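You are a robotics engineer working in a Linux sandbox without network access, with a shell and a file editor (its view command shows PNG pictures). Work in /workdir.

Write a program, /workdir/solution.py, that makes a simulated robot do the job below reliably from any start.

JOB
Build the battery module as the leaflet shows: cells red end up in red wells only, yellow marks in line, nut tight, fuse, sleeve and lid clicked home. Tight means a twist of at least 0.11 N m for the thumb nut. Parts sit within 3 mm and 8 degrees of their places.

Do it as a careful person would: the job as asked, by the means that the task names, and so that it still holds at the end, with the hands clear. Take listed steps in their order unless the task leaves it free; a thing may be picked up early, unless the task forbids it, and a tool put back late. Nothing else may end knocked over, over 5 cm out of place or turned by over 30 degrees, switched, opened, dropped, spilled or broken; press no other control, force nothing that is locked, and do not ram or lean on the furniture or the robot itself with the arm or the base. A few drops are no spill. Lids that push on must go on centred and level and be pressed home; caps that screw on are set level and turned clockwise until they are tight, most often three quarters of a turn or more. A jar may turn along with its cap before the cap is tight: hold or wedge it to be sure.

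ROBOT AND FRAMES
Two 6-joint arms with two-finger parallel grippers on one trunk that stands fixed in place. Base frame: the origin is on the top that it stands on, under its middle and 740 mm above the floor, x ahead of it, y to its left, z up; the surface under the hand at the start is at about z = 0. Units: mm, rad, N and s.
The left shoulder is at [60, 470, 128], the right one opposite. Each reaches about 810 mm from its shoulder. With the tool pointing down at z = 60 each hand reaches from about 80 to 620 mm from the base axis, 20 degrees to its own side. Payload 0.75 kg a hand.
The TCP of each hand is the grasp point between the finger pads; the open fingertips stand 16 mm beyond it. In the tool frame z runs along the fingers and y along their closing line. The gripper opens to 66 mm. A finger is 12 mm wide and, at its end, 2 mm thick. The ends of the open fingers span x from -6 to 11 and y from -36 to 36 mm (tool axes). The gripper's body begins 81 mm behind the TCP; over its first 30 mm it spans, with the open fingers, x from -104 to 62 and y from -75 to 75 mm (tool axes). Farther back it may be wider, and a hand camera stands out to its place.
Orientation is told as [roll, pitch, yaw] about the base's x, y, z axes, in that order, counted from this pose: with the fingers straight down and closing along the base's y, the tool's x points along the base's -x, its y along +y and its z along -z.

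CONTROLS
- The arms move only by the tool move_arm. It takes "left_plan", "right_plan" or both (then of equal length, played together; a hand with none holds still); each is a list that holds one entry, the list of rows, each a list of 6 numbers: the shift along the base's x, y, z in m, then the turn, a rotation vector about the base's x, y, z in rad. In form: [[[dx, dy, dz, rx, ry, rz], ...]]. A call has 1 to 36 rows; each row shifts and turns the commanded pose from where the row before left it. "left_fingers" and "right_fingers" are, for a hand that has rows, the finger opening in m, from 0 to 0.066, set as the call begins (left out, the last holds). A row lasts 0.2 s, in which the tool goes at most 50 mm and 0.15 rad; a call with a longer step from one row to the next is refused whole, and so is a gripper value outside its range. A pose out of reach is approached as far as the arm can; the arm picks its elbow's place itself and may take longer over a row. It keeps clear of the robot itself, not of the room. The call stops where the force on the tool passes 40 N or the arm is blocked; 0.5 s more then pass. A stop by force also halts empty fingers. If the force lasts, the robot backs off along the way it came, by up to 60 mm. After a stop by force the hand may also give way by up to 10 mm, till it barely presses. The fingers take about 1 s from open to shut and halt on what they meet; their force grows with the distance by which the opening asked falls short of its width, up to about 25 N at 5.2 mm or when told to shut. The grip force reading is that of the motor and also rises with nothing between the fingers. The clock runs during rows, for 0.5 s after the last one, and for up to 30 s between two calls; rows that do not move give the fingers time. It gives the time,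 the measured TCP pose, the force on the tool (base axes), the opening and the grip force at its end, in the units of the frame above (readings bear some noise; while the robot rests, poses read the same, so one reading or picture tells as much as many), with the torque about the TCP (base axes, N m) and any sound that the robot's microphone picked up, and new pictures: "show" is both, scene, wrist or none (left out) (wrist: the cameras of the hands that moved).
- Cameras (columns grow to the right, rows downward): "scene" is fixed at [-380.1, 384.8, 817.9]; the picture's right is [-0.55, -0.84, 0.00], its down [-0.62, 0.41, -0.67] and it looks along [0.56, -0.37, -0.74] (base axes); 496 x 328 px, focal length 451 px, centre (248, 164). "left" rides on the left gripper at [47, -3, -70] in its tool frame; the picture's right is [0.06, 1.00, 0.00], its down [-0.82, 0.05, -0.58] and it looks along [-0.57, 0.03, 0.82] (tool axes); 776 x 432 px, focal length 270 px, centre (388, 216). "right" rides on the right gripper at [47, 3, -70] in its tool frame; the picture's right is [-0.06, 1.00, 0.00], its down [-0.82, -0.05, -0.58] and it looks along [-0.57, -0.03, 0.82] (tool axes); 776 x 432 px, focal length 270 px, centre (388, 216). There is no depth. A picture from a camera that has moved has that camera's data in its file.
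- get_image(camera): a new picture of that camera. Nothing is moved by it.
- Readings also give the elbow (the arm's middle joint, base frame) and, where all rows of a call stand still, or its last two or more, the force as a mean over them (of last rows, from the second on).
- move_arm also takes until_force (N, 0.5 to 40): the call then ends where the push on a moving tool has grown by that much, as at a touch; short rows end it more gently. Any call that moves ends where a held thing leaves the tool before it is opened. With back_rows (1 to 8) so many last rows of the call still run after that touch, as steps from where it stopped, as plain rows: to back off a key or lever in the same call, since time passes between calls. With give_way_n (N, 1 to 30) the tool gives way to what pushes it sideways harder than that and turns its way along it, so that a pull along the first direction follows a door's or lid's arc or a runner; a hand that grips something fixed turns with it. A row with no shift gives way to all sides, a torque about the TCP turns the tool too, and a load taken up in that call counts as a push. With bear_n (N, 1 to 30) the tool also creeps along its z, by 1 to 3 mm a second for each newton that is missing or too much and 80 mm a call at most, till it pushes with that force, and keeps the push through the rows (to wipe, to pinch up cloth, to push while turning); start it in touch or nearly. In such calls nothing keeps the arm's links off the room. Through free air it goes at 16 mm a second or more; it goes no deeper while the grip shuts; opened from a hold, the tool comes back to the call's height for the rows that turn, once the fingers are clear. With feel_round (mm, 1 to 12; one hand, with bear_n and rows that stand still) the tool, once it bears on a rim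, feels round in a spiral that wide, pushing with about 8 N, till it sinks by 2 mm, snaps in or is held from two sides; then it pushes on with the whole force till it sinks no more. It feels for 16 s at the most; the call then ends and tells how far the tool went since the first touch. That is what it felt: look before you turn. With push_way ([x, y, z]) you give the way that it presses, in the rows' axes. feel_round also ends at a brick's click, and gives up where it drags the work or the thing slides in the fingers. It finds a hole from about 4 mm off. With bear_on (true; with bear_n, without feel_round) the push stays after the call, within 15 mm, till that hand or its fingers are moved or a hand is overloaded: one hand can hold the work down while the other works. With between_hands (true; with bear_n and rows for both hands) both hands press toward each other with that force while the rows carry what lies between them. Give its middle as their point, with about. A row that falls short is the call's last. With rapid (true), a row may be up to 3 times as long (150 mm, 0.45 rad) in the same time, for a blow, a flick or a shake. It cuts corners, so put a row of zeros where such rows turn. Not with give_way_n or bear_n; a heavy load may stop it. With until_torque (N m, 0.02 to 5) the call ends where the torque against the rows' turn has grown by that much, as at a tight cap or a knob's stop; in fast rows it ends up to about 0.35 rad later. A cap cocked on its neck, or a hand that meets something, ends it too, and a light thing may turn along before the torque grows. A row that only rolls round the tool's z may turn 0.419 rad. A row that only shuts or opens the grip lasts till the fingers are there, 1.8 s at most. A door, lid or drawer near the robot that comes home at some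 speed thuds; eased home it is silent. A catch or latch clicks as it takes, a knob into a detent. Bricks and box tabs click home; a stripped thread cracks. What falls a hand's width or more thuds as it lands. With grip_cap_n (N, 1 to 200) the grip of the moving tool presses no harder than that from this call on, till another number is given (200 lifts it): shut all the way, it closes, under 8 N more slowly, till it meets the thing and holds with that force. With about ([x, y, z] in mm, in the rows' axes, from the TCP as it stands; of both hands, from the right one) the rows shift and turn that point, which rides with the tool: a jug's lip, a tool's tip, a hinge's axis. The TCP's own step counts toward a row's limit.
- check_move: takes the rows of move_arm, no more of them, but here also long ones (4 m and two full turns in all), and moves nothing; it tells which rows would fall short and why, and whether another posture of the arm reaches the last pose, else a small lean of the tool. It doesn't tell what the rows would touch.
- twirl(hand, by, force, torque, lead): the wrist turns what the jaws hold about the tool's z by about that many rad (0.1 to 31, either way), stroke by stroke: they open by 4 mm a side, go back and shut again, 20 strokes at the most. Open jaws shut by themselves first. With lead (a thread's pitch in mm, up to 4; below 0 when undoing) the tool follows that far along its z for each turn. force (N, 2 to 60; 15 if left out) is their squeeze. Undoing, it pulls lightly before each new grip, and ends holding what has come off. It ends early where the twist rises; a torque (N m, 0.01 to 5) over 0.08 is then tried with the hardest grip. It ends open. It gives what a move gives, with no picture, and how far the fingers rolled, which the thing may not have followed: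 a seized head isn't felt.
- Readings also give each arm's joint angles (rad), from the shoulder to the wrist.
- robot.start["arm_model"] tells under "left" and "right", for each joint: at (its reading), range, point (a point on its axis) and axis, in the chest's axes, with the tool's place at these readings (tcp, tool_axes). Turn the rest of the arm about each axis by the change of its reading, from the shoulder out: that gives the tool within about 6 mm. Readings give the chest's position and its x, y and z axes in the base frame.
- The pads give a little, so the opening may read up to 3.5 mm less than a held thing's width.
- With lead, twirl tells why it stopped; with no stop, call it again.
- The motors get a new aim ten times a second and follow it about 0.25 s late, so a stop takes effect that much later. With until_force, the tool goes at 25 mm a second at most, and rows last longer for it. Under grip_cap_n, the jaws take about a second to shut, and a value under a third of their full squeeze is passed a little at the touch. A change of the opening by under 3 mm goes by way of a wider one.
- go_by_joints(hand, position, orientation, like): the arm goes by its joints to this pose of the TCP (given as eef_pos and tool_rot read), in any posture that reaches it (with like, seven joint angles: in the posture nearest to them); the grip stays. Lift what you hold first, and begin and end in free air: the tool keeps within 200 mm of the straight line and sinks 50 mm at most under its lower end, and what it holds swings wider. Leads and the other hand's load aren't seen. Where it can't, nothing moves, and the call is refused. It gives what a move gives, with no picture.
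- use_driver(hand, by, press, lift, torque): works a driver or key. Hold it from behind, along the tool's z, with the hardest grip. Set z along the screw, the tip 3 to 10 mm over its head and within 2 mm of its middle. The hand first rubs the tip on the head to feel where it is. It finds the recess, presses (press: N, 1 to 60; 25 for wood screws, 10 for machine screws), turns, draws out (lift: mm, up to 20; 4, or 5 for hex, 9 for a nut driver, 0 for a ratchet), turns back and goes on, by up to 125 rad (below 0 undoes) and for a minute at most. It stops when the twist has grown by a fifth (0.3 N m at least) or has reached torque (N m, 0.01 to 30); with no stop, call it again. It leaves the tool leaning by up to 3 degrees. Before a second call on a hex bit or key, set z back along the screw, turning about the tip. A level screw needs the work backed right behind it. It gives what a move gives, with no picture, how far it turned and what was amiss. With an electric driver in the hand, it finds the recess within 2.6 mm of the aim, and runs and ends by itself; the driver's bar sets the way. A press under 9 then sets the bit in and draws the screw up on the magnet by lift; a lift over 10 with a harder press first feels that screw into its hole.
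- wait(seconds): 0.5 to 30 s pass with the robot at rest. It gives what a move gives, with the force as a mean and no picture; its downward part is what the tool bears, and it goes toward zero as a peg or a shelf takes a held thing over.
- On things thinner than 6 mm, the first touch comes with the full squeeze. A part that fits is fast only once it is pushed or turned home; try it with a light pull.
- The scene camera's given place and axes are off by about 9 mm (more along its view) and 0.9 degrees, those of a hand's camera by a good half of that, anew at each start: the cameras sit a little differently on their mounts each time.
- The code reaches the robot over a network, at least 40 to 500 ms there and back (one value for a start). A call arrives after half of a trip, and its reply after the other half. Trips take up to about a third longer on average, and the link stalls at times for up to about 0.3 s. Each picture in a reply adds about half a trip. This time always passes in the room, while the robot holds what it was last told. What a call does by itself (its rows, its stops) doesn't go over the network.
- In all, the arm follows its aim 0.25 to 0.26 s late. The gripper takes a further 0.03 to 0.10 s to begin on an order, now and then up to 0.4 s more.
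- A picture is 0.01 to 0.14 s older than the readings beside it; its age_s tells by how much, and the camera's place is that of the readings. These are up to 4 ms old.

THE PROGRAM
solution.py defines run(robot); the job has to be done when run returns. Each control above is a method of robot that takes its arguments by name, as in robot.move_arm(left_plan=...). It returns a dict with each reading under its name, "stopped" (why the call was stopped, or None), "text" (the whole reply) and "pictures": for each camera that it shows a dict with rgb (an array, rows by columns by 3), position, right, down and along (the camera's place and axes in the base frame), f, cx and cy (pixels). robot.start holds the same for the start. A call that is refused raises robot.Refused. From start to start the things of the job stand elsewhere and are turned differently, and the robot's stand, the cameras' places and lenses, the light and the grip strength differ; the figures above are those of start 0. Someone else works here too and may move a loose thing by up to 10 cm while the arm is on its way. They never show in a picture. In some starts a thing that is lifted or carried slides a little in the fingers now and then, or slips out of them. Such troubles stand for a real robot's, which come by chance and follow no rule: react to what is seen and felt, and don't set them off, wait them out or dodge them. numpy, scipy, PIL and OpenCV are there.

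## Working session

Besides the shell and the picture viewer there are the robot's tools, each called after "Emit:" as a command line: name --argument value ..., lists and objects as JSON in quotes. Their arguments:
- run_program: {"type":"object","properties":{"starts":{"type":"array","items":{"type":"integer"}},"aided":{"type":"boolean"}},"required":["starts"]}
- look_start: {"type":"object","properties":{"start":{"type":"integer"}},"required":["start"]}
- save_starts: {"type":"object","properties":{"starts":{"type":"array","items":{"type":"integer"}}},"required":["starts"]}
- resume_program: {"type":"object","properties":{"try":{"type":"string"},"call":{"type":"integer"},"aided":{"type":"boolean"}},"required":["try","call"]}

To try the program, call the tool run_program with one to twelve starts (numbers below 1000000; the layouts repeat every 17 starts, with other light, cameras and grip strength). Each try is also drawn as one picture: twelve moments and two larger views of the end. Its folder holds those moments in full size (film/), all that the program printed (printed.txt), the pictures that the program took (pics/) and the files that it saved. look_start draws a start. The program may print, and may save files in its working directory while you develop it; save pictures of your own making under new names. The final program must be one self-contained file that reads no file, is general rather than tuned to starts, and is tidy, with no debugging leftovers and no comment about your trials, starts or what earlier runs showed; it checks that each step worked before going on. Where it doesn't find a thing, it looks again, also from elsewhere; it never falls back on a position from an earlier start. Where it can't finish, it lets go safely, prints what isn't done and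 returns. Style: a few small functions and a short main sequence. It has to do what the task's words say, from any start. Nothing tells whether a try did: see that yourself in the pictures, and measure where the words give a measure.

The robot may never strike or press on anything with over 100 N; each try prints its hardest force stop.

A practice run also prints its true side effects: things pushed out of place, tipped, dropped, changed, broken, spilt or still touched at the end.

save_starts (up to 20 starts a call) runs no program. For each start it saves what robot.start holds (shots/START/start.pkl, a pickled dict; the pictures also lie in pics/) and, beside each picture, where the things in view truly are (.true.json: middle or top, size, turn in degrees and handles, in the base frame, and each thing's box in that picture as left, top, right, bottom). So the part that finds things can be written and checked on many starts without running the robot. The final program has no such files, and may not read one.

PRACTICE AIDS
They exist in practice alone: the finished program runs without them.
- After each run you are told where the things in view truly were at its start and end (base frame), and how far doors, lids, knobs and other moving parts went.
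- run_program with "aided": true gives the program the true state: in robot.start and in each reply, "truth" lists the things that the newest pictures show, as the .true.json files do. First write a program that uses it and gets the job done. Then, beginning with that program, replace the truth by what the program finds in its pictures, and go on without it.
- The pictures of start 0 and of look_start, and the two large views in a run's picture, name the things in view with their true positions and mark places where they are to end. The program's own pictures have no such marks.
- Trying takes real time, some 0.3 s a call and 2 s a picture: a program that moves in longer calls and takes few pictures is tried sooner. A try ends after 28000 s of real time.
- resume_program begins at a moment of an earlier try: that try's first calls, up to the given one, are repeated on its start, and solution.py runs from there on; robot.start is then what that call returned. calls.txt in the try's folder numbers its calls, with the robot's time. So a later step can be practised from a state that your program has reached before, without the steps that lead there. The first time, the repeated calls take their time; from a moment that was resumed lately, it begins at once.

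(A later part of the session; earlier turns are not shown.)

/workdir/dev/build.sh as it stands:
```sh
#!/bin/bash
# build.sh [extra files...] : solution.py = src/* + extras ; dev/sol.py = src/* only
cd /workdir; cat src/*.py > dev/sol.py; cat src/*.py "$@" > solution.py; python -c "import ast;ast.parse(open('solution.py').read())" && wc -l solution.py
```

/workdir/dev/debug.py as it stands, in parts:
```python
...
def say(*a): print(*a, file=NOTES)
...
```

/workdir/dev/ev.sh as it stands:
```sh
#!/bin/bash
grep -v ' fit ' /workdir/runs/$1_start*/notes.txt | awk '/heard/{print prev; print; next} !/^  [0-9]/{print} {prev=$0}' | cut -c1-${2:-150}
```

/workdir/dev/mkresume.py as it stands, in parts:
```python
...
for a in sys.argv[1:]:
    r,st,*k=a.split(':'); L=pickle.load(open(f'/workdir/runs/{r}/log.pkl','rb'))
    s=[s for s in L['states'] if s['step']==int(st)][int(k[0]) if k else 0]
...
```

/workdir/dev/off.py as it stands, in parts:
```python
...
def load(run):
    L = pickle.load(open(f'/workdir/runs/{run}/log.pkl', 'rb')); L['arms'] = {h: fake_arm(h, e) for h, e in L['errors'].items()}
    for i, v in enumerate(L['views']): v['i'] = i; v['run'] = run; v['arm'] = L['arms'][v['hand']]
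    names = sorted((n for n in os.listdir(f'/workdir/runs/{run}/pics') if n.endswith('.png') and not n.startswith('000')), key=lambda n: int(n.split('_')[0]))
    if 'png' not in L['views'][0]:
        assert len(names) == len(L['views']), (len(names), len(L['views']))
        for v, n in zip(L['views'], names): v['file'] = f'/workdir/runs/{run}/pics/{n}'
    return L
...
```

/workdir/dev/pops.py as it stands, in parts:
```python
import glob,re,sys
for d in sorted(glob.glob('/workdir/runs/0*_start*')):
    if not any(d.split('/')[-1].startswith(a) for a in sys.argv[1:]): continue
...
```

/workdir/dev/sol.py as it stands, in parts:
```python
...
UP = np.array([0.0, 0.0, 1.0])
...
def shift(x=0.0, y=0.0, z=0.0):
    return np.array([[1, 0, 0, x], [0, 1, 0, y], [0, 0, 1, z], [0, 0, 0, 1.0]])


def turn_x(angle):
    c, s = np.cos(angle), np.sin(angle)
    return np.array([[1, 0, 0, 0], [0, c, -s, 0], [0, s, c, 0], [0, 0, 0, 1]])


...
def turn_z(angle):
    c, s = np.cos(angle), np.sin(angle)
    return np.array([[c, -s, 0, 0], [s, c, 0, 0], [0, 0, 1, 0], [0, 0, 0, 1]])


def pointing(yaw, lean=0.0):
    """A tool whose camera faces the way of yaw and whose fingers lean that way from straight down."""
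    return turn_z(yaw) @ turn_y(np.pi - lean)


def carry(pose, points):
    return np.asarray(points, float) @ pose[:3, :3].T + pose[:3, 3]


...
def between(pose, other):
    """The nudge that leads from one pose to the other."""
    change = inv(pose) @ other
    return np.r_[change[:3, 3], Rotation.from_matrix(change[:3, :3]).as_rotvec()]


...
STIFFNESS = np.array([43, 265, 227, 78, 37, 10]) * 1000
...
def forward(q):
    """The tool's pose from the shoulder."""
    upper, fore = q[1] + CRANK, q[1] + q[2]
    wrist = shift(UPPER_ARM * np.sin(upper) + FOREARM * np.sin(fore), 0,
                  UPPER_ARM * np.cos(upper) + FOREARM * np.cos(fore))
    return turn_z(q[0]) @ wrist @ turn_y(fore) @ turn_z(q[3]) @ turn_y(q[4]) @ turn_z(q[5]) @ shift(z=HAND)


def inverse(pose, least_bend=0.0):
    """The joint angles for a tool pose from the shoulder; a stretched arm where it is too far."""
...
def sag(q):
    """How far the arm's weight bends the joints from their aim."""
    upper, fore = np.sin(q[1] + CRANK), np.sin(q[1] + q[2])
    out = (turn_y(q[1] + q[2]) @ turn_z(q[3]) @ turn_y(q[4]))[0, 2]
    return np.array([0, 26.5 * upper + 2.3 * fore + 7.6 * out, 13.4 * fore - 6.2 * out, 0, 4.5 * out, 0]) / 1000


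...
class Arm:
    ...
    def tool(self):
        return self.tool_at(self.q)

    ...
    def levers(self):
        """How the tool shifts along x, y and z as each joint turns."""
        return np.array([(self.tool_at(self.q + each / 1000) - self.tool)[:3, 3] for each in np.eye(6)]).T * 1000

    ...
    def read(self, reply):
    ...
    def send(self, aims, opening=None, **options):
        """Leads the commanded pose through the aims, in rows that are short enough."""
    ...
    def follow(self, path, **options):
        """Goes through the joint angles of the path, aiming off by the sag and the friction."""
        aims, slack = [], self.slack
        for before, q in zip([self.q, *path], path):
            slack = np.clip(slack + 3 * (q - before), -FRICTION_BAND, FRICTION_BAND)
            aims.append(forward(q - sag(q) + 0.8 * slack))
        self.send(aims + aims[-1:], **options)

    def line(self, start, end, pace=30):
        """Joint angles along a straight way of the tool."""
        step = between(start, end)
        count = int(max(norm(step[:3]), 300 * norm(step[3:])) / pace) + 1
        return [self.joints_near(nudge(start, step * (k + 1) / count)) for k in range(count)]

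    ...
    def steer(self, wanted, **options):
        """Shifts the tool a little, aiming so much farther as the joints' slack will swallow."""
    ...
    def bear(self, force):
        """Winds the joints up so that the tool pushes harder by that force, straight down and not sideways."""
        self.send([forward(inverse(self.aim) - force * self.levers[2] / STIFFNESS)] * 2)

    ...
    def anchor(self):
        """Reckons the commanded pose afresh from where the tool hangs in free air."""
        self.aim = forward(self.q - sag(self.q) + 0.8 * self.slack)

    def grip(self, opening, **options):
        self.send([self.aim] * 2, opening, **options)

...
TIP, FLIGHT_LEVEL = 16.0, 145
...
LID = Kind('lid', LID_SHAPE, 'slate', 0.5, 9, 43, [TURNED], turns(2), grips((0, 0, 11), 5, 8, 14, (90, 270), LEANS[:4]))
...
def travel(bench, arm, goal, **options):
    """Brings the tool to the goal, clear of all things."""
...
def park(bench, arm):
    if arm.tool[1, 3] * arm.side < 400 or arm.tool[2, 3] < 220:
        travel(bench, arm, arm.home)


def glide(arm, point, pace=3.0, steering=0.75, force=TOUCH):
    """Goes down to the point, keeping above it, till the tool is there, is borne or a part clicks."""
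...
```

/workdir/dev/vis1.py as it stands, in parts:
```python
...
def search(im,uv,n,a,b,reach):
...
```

```bash
cd /workdir/dev && cat > pops2.py <<'E'
from sol import *
import glob,re,sys,pickle
np.set_printoptions(precision=1, suppress=True, linewidth=150)
rows=[]
for d in sorted(glob.glob('/workdir/runs/0*_start*')):
    if d.split('/')[-1][:3]<sys.argv[1]: continue
    try: N=open(d+'/notes.txt').read(); L=pickle.load(open(d+'/log.pkl','rb')); M={m[0]:m for m in L['moves']}
    except Exception: continue
    if '== step 14' not in N: continue
    N=N[N.index('== step 14'):]; m=re.search(r'\n  (\d+) .*heard.: .snap',N)
    if not m: continue
    c=int(m[1]); kind='S' if re.search(r'snap, pop',N) else 'L' if 'pop' in N else '-'
    def wrench(m):
        q=m[4]; T=forward(q); J=np.array([between(T,forward(q+e/1000)) for e in np.eye(6)]).T*1000
        lev=np.array([(forward(q+e/1000)-T)[:3,3] for e in np.eye(6)]).T*1000
        tau=(m[3]-(q-sag(q)))*STIFFNESS
        f=np.linalg.solve(lev[:,[0,1,4]].T,tau[[0,1,4]]); return turn_z(-q[0])[:3,:3]@f
    q=M[c][4]; R=turn_z(-q[0])[:3,:3]; first=min(k for k in M if c-8<=k<=c and forward(M[k][4])[2,3]<forward(q)[2,3]+2.3)
    rows.append(f"{kind} {d.split('/')[-1].replace('_start','_')} r{norm(forward(q)[:2,3]):.0f} f{wrench(M[c-1])} drift{(R@(forward(q)-forward(M[first][4]))[:3,3])[:2]}")
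for r in sorted(rows): print(re.sub(' +',' ',r),end=' | ' )
E
python pops2.py 024
```

```text
- 024_0 r441 f[ 0.5 0.7 -1.2] drift[-0.1 -0.4] | - 024_26 r432 f[ 0.6 -0.4 -9.9] drift[-0.3 -0.2] | - 024_31 r477 f[ 0.6 -0.8 -1.5] drift[-0. 0.2] | - 024_33 r562 f[ 1.7 0.2 -9.5] drift[0.1 0. ] | - 025_18 r564 f[ 0.6 0.5 -0.3] drift[-0.6 -0.2] | - 025_20 r499 f[-0.6 -0.6 -8.5] drift[-0.6 -0. ] | - 025_22 r360 f[ 1.9 -0.6 -8. ] drift[ 0.1 -0.4] | - 026_30 r499 f[ -2. 0.8 -10.4] drift[-0.2 -0.4] | - 026_42 r523 f[ -0.8 -0.1 -12.6] drift[0.2 0.2] | - 026_50 r561 f[ 1.2 0.2 -9.4] drift[-0.5 -0.1] | - 027_23 r522 f[1.8 0.2 0.9] drift[-1. 0.3] | - 027_29 r474 f[ -2.1 -0.4 -11.8] drift[ 0.1 -0.2] | - 027_31 r478 f[-1.5 -0.7 -7.1] drift[ 0.3 -0.1] | - 027_34 r445 f[-0.7 -0.8 -5.8] drift[-0.3 0.2] | - 027_37 r498 f[ -3.7 -0.6 -10.8] drift[-0.2 0.2] | - 027_39 r359 f[ 0.6 -1.1 -9.6] drift[-0.2 -0.1] | - 027_45 r478 f[ 3.7 -0.3 -2. ] drift[-0.4 0.1] | - 028_52 r564 f[ 1.6 0.1 -5.8] drift[-0.6 0.5] | - 028_53 r561 f[ 4.3 0.2 -10.6] drift[-1.2 -0.4] | - 028_54 r499 f[-1.7 -0.5 -7.6] drift[-0.2 -0.4] | - 028_58 r430 f[ 0.1 0.6 -1.2] drift[-0.1 -0.5] | - 028_60 r434 f[-0. -0.7 -8.9] drift[-0.4 0.4] | - 028_62 r480 f[-1.2 0.3 -8.1] drift[ 0.2 -0.4] | - 028_63 r473 f[ 0.6 -0.3 -5.6] drift[-0.9 0.1] | L 025_28 r476 f[ 0. 0.1 -12.5] drift[ 0.4 -0. ] | L 026_27 r520 f[1.9 0.8 2.2] drift[-0.1 0.6] | L 027_36 r558 f[ 1.9 1.1 -13.2] drift[0.5 0. ] | L 028_55 r513 f[ 2.6 0.6 -8. ] drift[-0.7 0.4] | L 028_57 r523 f[ 0. 0.7 -0.7] drift[-0.5 0.3] | L 037_58 r431 f[ -1.5 0.1 -16.6] drift[-0.1 -0.5] | L 038_55 r509 f[ 0.3 -0.7 -16.9] drift[-0.3 0.3] | S 025_19 r561 f[ 0.8 0.1 -14.1] drift[-0.3 -0.1] | S 025_24 r435 f[ 2.9 0.6 -5. ] drift[-0.2 -0.3] | S 027_32 r606 f[ 10.9 1.4 -17.7] drift[ 1.8 -0.3] | S 027_35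 r568 f[ -0.1 0. -16.5] drift[-0.3 -0.1] | S 027_38 r514 f[ 0.4 0.9 -16.1] drift[0.5 0.1] | S 027_41 r433 f[ -1. -0.8 -14.5] drift[-0.1 -0.3] | S 028_59 r519 f[ -0.5 0.5 -12.2] drift[-0.3 0.3] | S 028_61 r521 f[ 1.1 -0.6 -12.1] drift[0.6 0.1] | S 031_55 r513 f[ 0. 0.5 -15.1] drift[-0.9 0.1] | S 033_55 r515 f[ 0.2 0.3 -16.4] drift[-1.9 0.2] | S 036_55 r514 f[ -1. -0.2 -15.4] drift[-2.4 -0.7] | S 039_55 r514 f[ -0.6 -0.4 -14.6] drift[-3. -0.5] | S 040_55 r514 f[ -0.6 -0.4 -14.7] drift[-2.6 -0.7] | S 041_55 r513 f[ -0.3 -0.4 -14.7] drift[-3.3 0. ] | S 042_55 r514 f[ -0. -0.2 -16.9] drift[-2.3 -0.1] | 
```

```bash
cd /workdir && cat > tmp/exp.py <<'E'
def press_lid(arm, lid):
    def tr(text):
        r = arm.robot.get_image(camera='scene'); say(text, [(t['centre'], t['tilt'], t['foot_top_z']) for t in r['truth'] if t['name'] in ('module sleeve', 'module lid')], r.get('heard'))
    arm.grip(0)
    bar = carry(lid.pose, 15 * UP) - arm.tool[:3, :3] @ [3, 0, TIP]
    glide(arm, bar + 10 * UP, 8)
    glide(arm, bar + 2 * UP, 2.5); arm.bear(2); z0 = arm.tool[2, 3]
    c = arm.clicks; touch = arm.aim
    for f in range(0, 20, 2):
        down = forward(inverse(touch) - f * arm.levers[2] / STIFFNESS)
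        arm.send([shift(z=18) @ touch] * 2); h = arm.tool[2, 3] - z0
        arm.send([down] * 2); say('tap', f, 'from', round(h, 1), 'F', round(arm.upthrust, 1))
        if arm.clicks > c: break
    tr('snapped'); arm.send([shift(z=18) @ touch] * 2); arm.send([shift(z=z) @ touch for z in (15, 12, 9, 6, 3, 0, 0)])
    for k in range(14):
        arm.bear(2)
        if arm.reply.get('heard'): break
    tr(f'pressed {2 * k + 2}')
    for k in range(k + 1): arm.bear(-2)
    arm.steer(40 * UP, pace=8); tr('end')
    return True
STEP_BUDGET = 130
E
dev/build.sh dev/debug.py tmp/resume.py tmp/exp.py
```

```text
1761 solution.py
```

Emit:
resume_program --try "028_start55" --call 713 --aided true

```text
start 55: the program ran to its end; ended at 1195 s after 60 calls; force stops 0; side effects: none; picture: runs/043_start55/film.png
truly, at the start (base frame, mm): battery cell middle [114.0, 324.0, 35.0], turned 66.0 degrees; battery cell middle [345.0, 283.0, 43.0], turned -110.0 degrees; battery cell middle [411.0, 312.0, 43.0], turned -110.0 degrees; battery cell middle [328.0, 236.0, 43.0], turned -110.0 degrees; battery cell middle [377.0, 218.0, 43.0], turned -110.0 degrees; battery cell middle [178.0, 83.0, 35.0], turned 96.0 degrees; battery cell middle [394.0, 265.0, 43.0], turned -110.0 degrees; link plate middle [248.0, -146.0, 25.0], turned -2.0 degrees; contact pillar middle [368.0, -396.0, 8.0], turned 122.0 degrees; control board middle [486.0, -256.0, 23.0], turned -48.0 degrees; thumb nut middle [163.0, 12.0, 10.0], turned -96.0 degrees; module sleeve middle [407.0, -108.0, 68.0], turned -7.0 degrees; module lid middle [494.0, -255.0, 8.0], turned -146.0 degrees; module foot middle [281.0, 0.0, 31.0], turned -90.0 degrees; cell board middle [361.0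, 250.0, 11.0], turned -110.0 degrees; parts board middle [260.0, -295.0, 8.0], turned -90.0 degrees
truly, at the end (base frame, mm): link plate middle [286.0, -1.0, 110.0], turned -90.0 degrees; control board middle [285.0, -1.0, 122.0], turned -92.0 degrees; thumb nut middle [286.0, -1.0, 133.0], turned -133.0 degrees; pink fuse middle [284.0, -28.0, 135.0], turned -94.0 degrees; module sleeve middle [285.0, -1.0, 93.0], turned -89.0 degrees; module lid middle [285.0, -1.0, 162.0], turned -90.0 degrees; parts board middle [260.0, -295.0, 8.0], turned -90.0 degrees; cell board middle [358.0, 252.0, 11.0], turned -109.0 degrees; ring binder middle [660.0, -600.0, 159.0], turned -88.0 degrees; pencil middle [693.0, -444.0, 89.0], turned -29.0 degrees; pen middle [696.0, -475.0, 75.0], turned 29.0 degrees
```

```bash
cd /workdir && dev/ev.sh 043 | sed 's/\.0\b//g; s/  */ /g' | tail -n +4 | head -24
```

```text
tap 0 from 13.1 F 2.7
tap 2 from 15.6 F 3.3
tap 4 from 14.8 F 5.9
tap 4 from 14.8 F 5.9
 46 r press_lid [291.4 -2. 202.3 0.7 -13.5 91.7] F [-4.4 -6.2 -3.4] w 0 {'heard': 'snap'}
tap 6 from 16.2 F 5.1
snapped [([285, 0, 93], 0, [25, 160]), ([285, -1, 162], 0, [154, 169])] None
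 52 r bear [292.8 -0.3 185.8 0.6 -13.8 91.4] F [ 4.8 11. 6.4] w 0 
 53 r bear [292.7 -1. 185.9 0.7 -13.7 91.4] F [1.5 4.1 5.6] w 0 {'heard': 'pop'}
pressed 6 [([285, -1, 93], 0, [25, 161]), ([284, -2, 162], 0, [154, 170])] None
end [([285, -1, 93], 0, [25, 160]), ([285, -1, 162], 0, [154, 169])] None
truth [([285, 0, 162], -90, 0, [154, 169])]
peak MB 177 cpu 4
```

```bash
cd /workdir && cat > tmp/exp.py <<'E'
def tr(arm, text):
    r = arm.robot.get_image(camera='scene'); say(text, [(t['centre'], t['tilt'], t['foot_top_z']) for t in r['truth'] if t['name'] in ('module sleeve', 'module lid')], r.get('heard'))
def force(arm, f): arm.send([forward(inverse(arm.aim) + np.array(f) @ arm.levers / STIFFNESS)] * 2)
_do3 = do_step
def do_step(bench, step):
    if step.kind is LID and SEAT:
        arm = bench.arms[1]; park(bench, bench.arms[0]); sleeve = bench.built[-1]
        pose = sleeve.pose @ turn_z(np.radians(80)) @ shift(0, 41.5, 131) @ pointing(0, 0.26)
        travel(bench, arm, shift(z=25) @ pose, opening=19); arm.anchor(); arm.follow(arm.line(arm.tool, shift(z=20) @ pose)); glide(arm, pose[:3, 3], 8); arm.grip(0)
        for k in range(6): arm.bear(4)
        for k in range(6): arm.bear(-4)
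        arm.grip(12); arm.steer(40 * UP); tr(arm, 'seated')
    _do3(bench, step)
def press_lid(arm, lid):
    arm.grip(0)
    bar = carry(lid.pose, 15 * UP) - arm.tool[:3, :3] @ [3, 0, TIP]
    glide(arm, bar + 10 * UP, 8)
    glide(arm, bar + 2 * UP, 2.5); arm.bear(2); p0 = arm.tool[:3, 3]; aim = arm.aim
    c = arm.clicks; total = 0
    for k in range(14):
        f = np.r_[np.clip(GAIN * (p0 - arm.tool[:3, 3])[:2], -0.7, 0.7), -1.5]; total = total + f
        force(arm, f)
        if arm.clicks > c: break
    tr(arm, f'snapped {total} drift {arm.tool[:3, 3] - p0}')
    for k in range(3): force(arm, -total / 3)
    arm.steer(40 * UP, pace=8); tr(arm, 'end')
    return True
STEP_BUDGET = 130; SEAT = 1; GAIN = 0.5
E
dev/build.sh dev/debug.py tmp/resume.py tmp/exp.py
```

```text
1767 solution.py
```

Emit:
resume_program --try "028_start55" --call 713 --aided true

```text
start 55: the program ran to its end; ended at 1215 s after 75 calls; force stops 0; side effects: none; picture: runs/044_start55/film.png
truly, at the start (base frame, mm): battery cell middle [114.0, 324.0, 35.0], turned 66.0 degrees; battery cell middle [345.0, 283.0, 43.0], turned -110.0 degrees; battery cell middle [411.0, 312.0, 43.0], turned -110.0 degrees; battery cell middle [328.0, 236.0, 43.0], turned -110.0 degrees; battery cell middle [377.0, 218.0, 43.0], turned -110.0 degrees; battery cell middle [178.0, 83.0, 35.0], turned 96.0 degrees; battery cell middle [394.0, 265.0, 43.0], turned -110.0 degrees; link plate middle [248.0, -146.0, 25.0], turned -2.0 degrees; contact pillar middle [368.0, -396.0, 8.0], turned 122.0 degrees; control board middle [486.0, -256.0, 23.0], turned -48.0 degrees; thumb nut middle [163.0, 12.0, 10.0], turned -96.0 degrees; module sleeve middle [407.0, -108.0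, 68.0], turned -7.0 degrees; module lid middle [494.0, -255.0, 8.0], turned -146.0 degrees; module foot middle [281.0, 0.0, 31.0], turned -90.0 degrees; cell board middle [361.0, 250.0, 11.0], turned -110.0 degrees; parts board middle [260.0, -295.0, 8.0], turned -90.0 degrees
truly, at the end (base frame, mm): link plate middle [285.0, -1.0, 110.0], turned -90.0 degrees; control board middle [285.0, -1.0, 122.0], turned -91.0 degrees; thumb nut middle [285.0, -1.0, 133.0], turned -133.0 degrees; pink fuse middle [284.0, -28.0, 135.0], turned -94.0 degrees; module sleeve middle [284.0, 0.0, 93.0], turned -88.0 degrees; module lid middle [284.0, 0.0, 161.0], turned -89.0 degrees; parts board middle [260.0, -295.0, 8.0], turned -90.0 degrees; cell board middle [358.0, 252.0, 11.0], turned -109.0 degrees; ring binder middle [660.0, -600.0, 159.0], turned -88.0 degrees; pencil middle [693.0, -444.0, 89.0], turned -29.0 degrees; pen middle [696.0, -475.0, 75.0], turned 29.0 degrees
```

```bash
cd /workdir && dev/ev.sh 044 200 | sed 's/\.0\b//g; s/  */ /g' | grep -v -E '^(==|PLAN|peak|truth)' | head -24
```

```text
seated [([285, 0, 93], 0, [25, 160]), ([497, -252, 8], 0, [0, 15])] None
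 level 3.4 offset [0 0] miss [ 0.4 -0.5] True
 67 r force [290.4 -0.6 184.8 1. -12.1 91.2] F [ 3.1 5.6 14.9] w 0 
 68 r force [290.6 -0.3 184.2 0.9 -12.1 91.2] F [ 2.5 5.3 16.3] w 0 {'heard': 'snap'}
snapped [ 0.2 1.6 -16.5] drift [-0.1 -0.2 -1.8] [([285, -1, 93], 0, [25, 160]), ([285, -1, 161], 0, [153, 168])] None
end [([284, 0, 93], 0, [25, 160]), ([284, 0, 161], 0, [153, 168])] None
```

```bash
cd /workdir; sed -i 's/SEAT = 1; GAIN = 0.5/SEAT = 0; GAIN = 0.5/' tmp/exp.py && dev/build.sh dev/debug.py tmp/resume.py tmp/exp.py
```

```text
1767 solution.py
```

Emit:
resume_program --try "028_start55" --call 713 --aided true

```text
start 55: the program ran to its end; ended at 1187 s after 53 calls; force stops 0; side effects: none; picture: runs/045_start55/film.png
truly, at the start (base frame, mm): battery cell middle [114.0, 324.0, 35.0], turned 66.0 degrees; battery cell middle [345.0, 283.0, 43.0], turned -110.0 degrees; battery cell middle [411.0, 312.0, 43.0], turned -110.0 degrees; battery cell middle [328.0, 236.0, 43.0], turned -110.0 degrees; battery cell middle [377.0, 218.0, 43.0], turned -110.0 degrees; battery cell middle [178.0, 83.0, 35.0], turned 96.0 degrees; battery cell middle [394.0, 265.0, 43.0], turned -110.0 degrees; link plate middle [248.0, -146.0, 25.0], turned -2.0 degrees; contact pillar middle [368.0, -396.0, 8.0], turned 122.0 degrees; control board middle [486.0, -256.0, 23.0], turned -48.0 degrees; thumb nut middle [163.0, 12.0, 10.0], turned -96.0 degrees; module sleeve middle [407.0, -108.0, 68.0], turned -7.0 degrees; module lid middle [494.0, -255.0, 8.0], turned -146.0 degrees; module foot middle [281.0, 0.0, 31.0], turned -90.0 degrees; cell board middle [361.0, 250.0, 11.0], turned -110.0 degrees; parts board middle [260.0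, -295.0, 8.0], turned -90.0 degrees
truly, at the end (base frame, mm): link plate middle [285.0, -1.0, 110.0], turned -90.0 degrees; control board middle [285.0, -1.0, 122.0], turned -92.0 degrees; thumb nut middle [285.0, -1.0, 133.0], turned -133.0 degrees; pink fuse middle [284.0, -28.0, 135.0], turned -94.0 degrees; module sleeve middle [284.0, -1.0, 93.0], turned -88.0 degrees; module lid middle [284.0, -1.0, 161.0], turned -90.0 degrees; parts board middle [260.0, -295.0, 8.0], turned -90.0 degrees; cell board middle [358.0, 252.0, 11.0], turned -109.0 degrees; ring binder middle [660.0, -600.0, 159.0], turned -88.0 degrees; pencil middle [693.0, -444.0, 89.0], turned -29.0 degrees; pen middle [696.0, -475.0, 75.0], turned 29.0 degrees
```

```bash
cd /workdir && sed -i 's/SEAT = 0; GAIN = 0.5/SEAT = 1; GAIN = 0/' tmp/exp.py && dev/build.sh dev/debug.py tmp/resume.py tmp/exp.py
```

```text
1767 solution.py
```

Emit:
resume_program --try "028_start55" --call 713 --aided true

```text
start 55: the program ran to its end; ended at 1218 s after 77 calls; force stops 0; side effects: none; picture: runs/046_start55/film.png
truly, at the start (base frame, mm): battery cell middle [114.0, 324.0, 35.0], turned 66.0 degrees; battery cell middle [345.0, 283.0, 43.0], turned -110.0 degrees; battery cell middle [411.0, 312.0, 43.0], turned -110.0 degrees; battery cell middle [328.0, 236.0, 43.0], turned -110.0 degrees; battery cell middle [377.0, 218.0, 43.0], turned -110.0 degrees; battery cell middle [178.0, 83.0, 35.0], turned 96.0 degrees; battery cell middle [394.0, 265.0, 43.0], turned -110.0 degrees; link plate middle [248.0, -146.0, 25.0], turned -2.0 degrees; contact pillar middle [368.0, -396.0, 8.0], turned 122.0 degrees; control board middle [486.0, -256.0,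 23.0], turned -48.0 degrees; thumb nut middle [163.0, 12.0, 10.0], turned -96.0 degrees; module sleeve middle [407.0, -108.0, 68.0], turned -7.0 degrees; module lid middle [494.0, -255.0, 8.0], turned -146.0 degrees; module foot middle [281.0, 0.0, 31.0], turned -90.0 degrees; cell board middle [361.0, 250.0, 11.0], turned -110.0 degrees; parts board middle [260.0, -295.0, 8.0], turned -90.0 degrees
truly, at the end (base frame, mm): link plate middle [285.0, -1.0, 110.0], turned -90.0 degrees; control board middle [285.0, -1.0, 122.0], turned -92.0 degrees; thumb nut middle [285.0, -1.0, 133.0], turned -133.0 degrees; pink fuse middle [284.0, -28.0, 135.0], turned -94.0 degrees; module sleeve middle [284.0, -1.0, 93.0], turned -88.0 degrees; module lid middle [284.0, -1.0, 161.0], turned -89.0 degrees; parts board middle [260.0, -295.0, 8.0], turned -90.0 degrees; cell board middle [358.0, 252.0, 11.0], turned -109.0 degrees; ring binder middle [660.0, -600.0, 159.0], turned -88.0 degrees; pencil middle [693.0, -444.0, 89.0], turned -29.0 degrees; pen middle [696.0, -475.0, 75.0], turned 29.0 degrees
```

```bash
cd /workdir && for r in 045 046; do dev/ev.sh $r 200 | sed 's/\.0\b//g; s/  */ /g' | grep -E 'heard|^snapped|^end' | head -6; done
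```

```text
 46 r force [291.1 0.8 184.3 0.2 -14.1 90.9] F [-1.6 -5.9 8.2] w 0 {'heard': 'snap, pop'}
snapped [ 0.9 2.6 -13.5] drift [-0.4 -0.6 -1.7] [([284, -1, 92], 0, [25, 160]), ([284, -1, 161], 0, [153, 168])] None
end [([284, -1, 93], 0, [25, 160]), ([284, -1, 161], 0, [153, 168])] None
 70 r force [290.7 -1.3 184.3 1.9 -11.4 91.4] F [ 4.2 8.4 15.7] w 0 {'heard': 'snap, pop'}
snapped [ 0. 0. -18.] drift [-1.3 -2.3 -1.5] [([284, -1, 93], 0, [25, 161]), ([284, -1, 161], 0, [153, 169])] None
end [([284, -1, 93], 0, [25, 160]), ([284, -1, 161], 0, [153, 168])] None
```

```bash
cd /workdir; grep -v ' fit ' runs/043_start55/notes.txt | awk '$1>=37 && $1<=57' | sed 's/  */ /g' | cut -d' ' -f2,4-8,12- | cut -c1-75; sed -n '45,47p' runs/043_start55/calls.txt | cut -c1-150
```

```text
37 glide [291.3 2.1 188.1 0.5 [ 6.7 13.6 4.1] w 0.0 
38 glide [292.1 1.9 186.4 0.5 [ 5.4 13.1 4. ] w 0.0 
39 bear [291.8 1.5 186.1 0.4 [ 5.1 11.8 5.2] w 0.0 
40 press_lid [290.5 -1.4 199.2 0.8 F [-3.6 -5.3 -5.8] w 0.0 
41 press_lid [291.5 0.1 186.5 0.5 [ 4.5 10.4 4.1] w 0.0 
42 press_lid [290.6 -1.5 201.7 0.8 [-4.7 -7.3 -5.9] w 0.0 
43 press_lid [291.8 -0.7 185.9 0.6 [4.8 7.2 4.4] w 0.0 
44 press_lid [290.8 -2.2 200.9 0.8 [-3.8 -6.8 -5.4] w 0.0 
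45 press_lid [291.8 -1.4 185.8 0.7 [5.1 8.2 7.2] w 0.0 
46 press_lid [291.4 -2. 202.3 0.7 [-4.4 -6.2 -3.4] w 0.0 {'heard': 'snap'}
47 press_lid [291.7 -1.8 185.9 0.8 [1.5 2.5 5.7] w 0.0 
49 press_lid [291.6 -1.7 200.3 0.7 [-3.3 -6.1 -5.9] w 0.0 
50 press_lid [292.9 0.2 186. 0.4 [ 5.4 11.2 5.4] w 0.0 
51 bear [293. -0.1 185.9 0.5 [3. 6.4 2.8] w 0.0 
52 bear [292.8 -0.3 185.8 0.6 [ 4.8 11. 6.4] w 0.0 
53 bear [292.7 -1. 185.9 0.7 [1.5 4.1 5.6] w 0.0 {'heard': 'pop'}
55 bear [292.4 -1. 185.9 0.7 [2.8 7.7 5. ] w 0.0 
56 bear [292.5 -1. 186. 0.7 [0.4 0.3 0.9] w 0.0 
57 bear [292.8 -0.8 185.9 0.7 [ 5.8 10.5 5.3] w 0.0 
45 82.5 s move_arm
46 82.6 s get_image
47 88.8 s move_arm
```

```bash
cd /workdir; cat > tmp/exp.py <<'E'
def tr(arm, text):
    r = arm.robot.get_image(camera='scene'); say(text, [(t['centre'], t['yaw'], t['tilt'], t['foot_top_z']) for t in r['truth'] if t['name'] in ('module sleeve', 'module lid')], r.get('heard'))
def force(arm, f): arm.send([forward(inverse(arm.aim) + np.array(f) @ arm.levers / STIFFNESS)] * 2)
_press_lid = press_lid
def press_lid(arm, lid):
    if FIRST: _press_lid(arm, lid); tr(arm, 'snapped')
    frame = lid.pose @ inv(arm.held); frame[:3, 3] = carry(lid.pose, 2.3 * UP)
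    pose = frame @ shift(y=-4) @ turn_x(0.1) @ shift(-3, 23.5, -TIP)
    arm.follow(arm.line(arm.tool, shift(z=28) @ pose, 10), opening=60)
    glide(arm, pose[:3, 3] + 2 * UP, 5)
    for cap in CAPS:
        c = arm.clicks
        arm.grip(0, grip_cap_n=cap); arm.grip(0); say('cap', cap, arm.opening, arm.reply[arm.hand + '_gripper_force'], round(arm.tool[2, 3] - pose[2, 3], 1))
        for k in range(N):
            if arm.clicks == c: arm.bear(2)
            else: break
        else: k += 1
        say('bore', 2 * k, round(arm.upthrust, 1), round(arm.tool[2, 3] - pose[2, 3], 1))
        if k: arm.bear(-k); arm.bear(-k)
        if arm.clicks > c: break
    tr(arm, 'pressed')
    arm.grip(58, grip_cap_n=200); arm.steer(40 * UP, pace=8); tr(arm, 'end')
    return True
STEP_BUDGET = 150; FIRST = 1; CAPS = (4, 8, 14, 25); N = 7
E
dev/build.sh dev/debug.py tmp/resume.py tmp/exp.py
```

```text
1763 solution.py
```

Emit:
resume_program --try "028_start55" --call 713 --aided true

```text
start 55: the program ran to its end; ended at 1244 s after 103 calls; force stops 0; side effects: none; picture: runs/047_start55/film.png
truly, at the start (base frame, mm): battery cell middle [114.0, 324.0, 35.0], turned 66.0 degrees; battery cell middle [345.0, 283.0, 43.0], turned -110.0 degrees; battery cell middle [411.0, 312.0, 43.0], turned -110.0 degrees; battery cell middle [328.0, 236.0, 43.0], turned -110.0 degrees; battery cell middle [377.0, 218.0, 43.0], turned -110.0 degrees; battery cell middle [178.0, 83.0, 35.0], turned 96.0 degrees; battery cell middle [394.0, 265.0, 43.0], turned -110.0 degrees; link plate middle [248.0, -146.0, 25.0], turned -2.0 degrees; contact pillar middle [368.0, -396.0, 8.0], turned 122.0 degrees; control board middle [486.0, -256.0, 23.0], turned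 -48.0 degrees; thumb nut middle [163.0, 12.0, 10.0], turned -96.0 degrees; module sleeve middle [407.0, -108.0, 68.0], turned -7.0 degrees; module lid middle [494.0, -255.0, 8.0], turned -146.0 degrees; module foot middle [281.0, 0.0, 31.0], turned -90.0 degrees; cell board middle [361.0, 250.0, 11.0], turned -110.0 degrees; parts board middle [260.0, -295.0, 8.0], turned -90.0 degrees
truly, at the end (base frame, mm): link plate middle [285.0, -1.0, 110.0], turned -90.0 degrees; control board middle [285.0, -1.0, 122.0], turned -92.0 degrees; thumb nut middle [285.0, -1.0, 133.0], turned -133.0 degrees; pink fuse middle [284.0, -28.0, 135.0], turned -94.0 degrees; module sleeve middle [285.0, -1.0, 94.0], turned -88.0 degrees; module lid middle [285.0, -1.0, 162.0], turned -89.0 degrees; parts board middle [260.0, -295.0, 8.0], turned -90.0 degrees; cell board middle [358.0, 252.0, 11.0], turned -109.0 degrees; ring binder middle [660.0, -600.0, 159.0], turned -88.0 degrees; pencil middle [693.0, -444.0, 89.0], turned -29.0 degrees; pen middle [696.0, -475.0, 75.0], turned 29.0 degrees
```

```bash
cd /workdir && dev/ev.sh 047 200 | sed 's/\.0\b//g; s/  */ /g' | grep -v -E '^(==|PLAN|peak|truth| level)' | head -24
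```

```text
 44 r bear [290.6 -0.5 185.4 0.8 -13.9 91.4] F [ 2.1 6.8 13.5] w 0 
 45 r bear [289.9 -1.6 185.1 1. -13.4 91.4] F [-0.4 -1.5 10.9] w 0 {'heard': 'snap, pop'}
snapped [([285, -1, 94], -88, 0, [26, 161]), ([285, -1, 162], -90, 0, [154, 169])] None
cap 4 47.8 4.8 1.8
bore 14 12.8 0.9
cap 8 47.5 7.4 1.3
bore 14 12.7 1
cap 14 47.2 13.1 1.3
bore 14 14.2 0.9
cap 25 47 25.7 1.2
bore 14 15.7 0.8
pressed [([284, -2, 93], -88, 1, [25, 162]), ([284, -3, 161], -89, 1, [153, 170])] None
end [([285, -1, 94], -88, 0, [26, 161]), ([285, -1, 162], -89, 0, [154, 169])] None
```

```bash
cd /workdir && ls && wc -l src/* && cat src/40_arm* 
```

```text
dev
exp
pics
runs
shots
solution.py
src
start0
tmp
  123 src/10_geometry.py
  122 src/20_solids.py
   46 src/25_shapes.py
  192 src/30_vision.py
  170 src/40_arm.py
   61 src/45_ways.py
   99 src/50_parts.py
   49 src/55_bench.py
  154 src/60_finding.py
  123 src/70_plan.py
  170 src/80_handling.py
  101 src/85_survey.py
  232 src/90_building.py
 1642 total

# ---------------------------------------------------------------- the arms

def camera_pose(picture):
    pose = shift(*picture['position'])
    pose[:3, :3] = Rotation.from_matrix(np.c_[picture['right'], picture['down'], picture['along']]).as_matrix()
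    return pose


class Arm:
    """One arm. It keeps the commanded pose (aim), the joints' slack, the errors of its readings,
    the part in its fingers (load) and that part's pose in the tool's frame (held)."""

    # camera mount, joint zeros and stand, in mm and mrad
    ERROR_SPREAD = np.array([5, 5, 10, 12, 12, 12, 40, 40, 40, 40, 40, 40, 30, 30, 3, 15, 15])

    def __init__(self, robot, hand):
        self.robot, self.hand, self.side = robot, hand, 1 if hand == 'left' else -1
        self.shoulder, self.home = shift(60, 470 * self.side, 128), shift(300, 450 * self.side, 250) @ pointing(0, 0.3)
        self.sightings, self.clicks, self.slack = [], 0, np.zeros(6)
        self.load = self.held = None
        self.read(robot.start)
        self.given_mount = inv(self.shoulder @ forward(self.q)) @ camera_pose(robot.start['pictures'][hand])
        self.assume(np.zeros(17))
        self.aim = shift(*forward(self.q - sag(self.q))[:3, 3]) @ pointing(0)

    def assume(self, errors):
        self.errors, self.zeros = errors, errors[6:12] / 1000
        self.mount = nudge(self.given_mount, errors[:6] * MILLI)
        self.stand = nudge(self.shoulder, np.r_[errors[12:], 0] * MILLI)

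    def tool_at(self, q):
        return self.stand @ forward(q + self.zeros)

    def joints_for(self, pose):
        return inverse(inv(self.stand) @ pose) - self.zeros

    def joints_near(self, pose):
        """The joint angles that bring the tool as near to the pose as their ranges allow."""
        return np.clip(inverse(inv(self.stand) @ pose, JOINT_LOW[2] + self.zeros[2] - CRANK - 0.05) - self.zeros,
                       JOINT_LOW - 0.05, JOINT_HIGH + 0.05)

    @property
    def tool(self):
        return self.tool_at(self.q)

    @property
    def levers(self):
        """How the tool shifts along x, y and z as each joint turns."""
        return np.array([(self.tool_at(self.q + each / 1000) - self.tool)[:3, 3] for each in np.eye(6)]).T * 1000

    def note(self, view, fit, of_fingers=False):
        """Keeps a sighting of the foot, or of the own fingers, for the calibration."""
        doubt = 0.25 * inv(fit.information) + np.diag((MILLI * [0.3, 0.3, 0.3, 2, 2, 2]) ** 2)
        self.sightings.append((None if of_fingers else view.q, inv(view.camera) @ fit.pose,
                               np.linalg.cholesky(inv(doubt)).T))

    def calibrate(self, foot):
        def misses(errors):
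            self.assume(errors)
            return np.concatenate([errors / self.ERROR_SPREAD] + [
                weight @ between(np.eye(4) if q is None else inv(self.tool_at(q)) @ foot, self.mount @ seen)
                for q, seen, weight in self.sightings])

        self.assume(least_squares(misses, self.errors, loss='soft_l1', f_scale=2, ftol=1e-4,
                                  x_scale=self.ERROR_SPREAD).x)

    def listen(self, reply):
        self.clicks += any(sound in str(reply.get('heard')) for sound in ('snap', 'click'))
        return reply

    def read(self, reply):
        self.reply, self.opening = self.listen(reply), reply[f'{self.hand}_gripper_width']
        pose = shift(*reply[f'{self.hand}_eef_pos'])
        pose[:3, :3] = Rotation.from_euler('xyz', reply[f'{self.hand}_tool_rot']).as_matrix()
        self.q = inverse(inv(self.shoulder) @ pose @ pointing(0))
        force, torque = np.array(reply[f'{self.hand}_wrist_force']), np.array(reply[f'{self.hand}_ft_torque'])
        self.twist = pose[:3, 2] @ torque
        # reckoned from the shoulder's torque alone, the upward force is spared the other joints' friction
        lever, axis = (pose - self.shoulder)[:3, 3], turn_z(self.q[0])[:3, 1]
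        self.upthrust = (np.cross(lever, force) + 1000 * torque) @ axis / (np.cross(lever, UP) @ axis)

    def send(self, aims, opening=None, **options):
        """Leads the commanded pose through the aims, in rows that are short enough."""
        rows, aim_before, q_before = [], inverse(self.aim), self.q
        for aim in aims:
            step = aim[:3, 3] - self.aim[:3, 3]
            turn = Rotation.from_matrix(aim[:3, :3] @ self.aim[:3, :3].T).as_rotvec()
            count = int(max(norm(step) / 48, norm(turn) / 0.145)) + 1
            step = np.round(step / count, 1)
            rows += [[*(step / 1000).tolist(), *(turn / count).tolist()]] * count
            self.aim = shift(*(self.aim[:3, 3] + count * step - aim[:3, 3])) @ aim
        if opening is not None:
            options[f'{self.hand}_fingers'] = float(np.clip(opening, 0, 66)) / 1000
        for first in range(0, len(rows), 36):
            self.read(self.robot.move_arm(**{f'{self.hand}_plan': [rows[first:first + 36]]}, **options))
            short = [key for key in self.reply if 'out of reach' in key]
            if self.reply['stopped'] or short:
                self.aim, self.slack = forward(self.q - sag(self.q)), np.zeros(6)
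                raise Trouble(self.reply['stopped'] or short[0])
        asked, went = inverse(self.aim) - aim_before, self.q - q_before
        self.slack = np.where((np.abs(went) > 1e-3) & (asked * went > 0), np.sign(went) * FRICTION_BAND,
                              np.clip(self.slack + asked - went, -FRICTION_BAND, FRICTION_BAND))

    def follow(self, path, **options):
        """Goes through the joint angles of the path, aiming off by the sag and the friction."""
        aims, slack = [], self.slack
        for before, q in zip([self.q, *path], path):
            slack = np.clip(slack + 3 * (q - before), -FRICTION_BAND, FRICTION_BAND)
            aims.append(forward(q - sag(q) + 0.8 * slack))
        self.send(aims + aims[-1:], **options)

    def line(self, start, end, pace=30):
        """Joint angles along a straight way of the tool."""
        step = between(start, end)
        count = int(max(norm(step[:3]), 300 * norm(step[3:])) / pace) + 1
        return [self.joints_near(nudge(start, step * (k + 1) / count)) for k in range(count)]

    def swing(self, start, end):
        """Joint angles along an even turn of all joints."""
        probes = [self.tool_at(q) for q in np.linspace(start, end, 6)]
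        steps = [between(*pair) for pair in zip(probes, probes[1:])]
        count = int(5 * max(max(norm(step[:3]) / 36, norm(step[3:]) / 0.12) for step in steps)) + 1
        return list(np.linspace(start, end, count + 1)[1:])

    def push(self, step, pace=4, **options):
        """Shifts the commanded pose, and leaves the tool to follow as far as it can."""
        step = (forward(self.joints_for(shift(*step) @ self.tool)) - forward(self.q))[:3, 3]
        count = int(norm(step) / pace) + 1
        aims = [shift(*(step * (k + 1) / count)) @ self.aim for k in range(count)]
        self.send(aims + aims[-1:], **options)

    def steer(self, wanted, **options):
        """Shifts the tool a little, aiming so much farther as the joints' slack will swallow."""
        tool, levers, step = self.tool, self.levers, np.array(wanted, float)
        rates = np.array([self.joints_for(shift(*axis) @ tool) - self.q for axis in np.eye(3)]).T
        for _ in range(60):
            wound = self.slack + rates @ step
            step += 0.6 * (wanted - levers @ (wound - np.clip(wound, -FRICTION_BAND, FRICTION_BAND)))
        self.push(step, **options)

    def bear(self, force):
        """Winds the joints up so that the tool pushes harder by that force, straight down and not sideways."""
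        self.send([forward(inverse(self.aim) - force * self.levers[2] / STIFFNESS)] * 2)

    def roll(self, angle, **options):
        """Turns the last joint alone, to the angle or till it is stopped; gives the torque against a clockwise turn."""
        *others, start = inverse(self.aim)
        angles = np.linspace(start, angle, int(abs(angle - start) / 0.14) + 2)[1:]
        with contextlib.suppress(Trouble):
            self.send([forward([*others, each]) for each in (*angles, angle, angle)], **options)
        return self.twist

    def wiggle(self, angle):
        """Turns the load to and fro about its own upright."""
        frame = shift(*(self.aim - forward(self.q))[:3, 3]) @ forward(self.q) @ self.held
        self.send([frame @ turn_z(angle * np.sin(phase)) @ inv(frame) @ self.aim for phase in around(24)[::-1]])

    def anchor(self):
        """Reckons the commanded pose afresh from where the tool hangs in free air."""
        self.aim = forward(self.q - sag(self.q) + 0.8 * self.slack)

    def grip(self, opening, **options):
        self.send([self.aim] * 2, opening, **options)

    def look(self):
        picture = self.listen(self.robot.get_image(camera=self.hand))['pictures'][self.hand]
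        self.q = inverse(inv(self.shoulder) @ camera_pose(picture) @ inv(self.given_mount))
        return View(self, picture)
```

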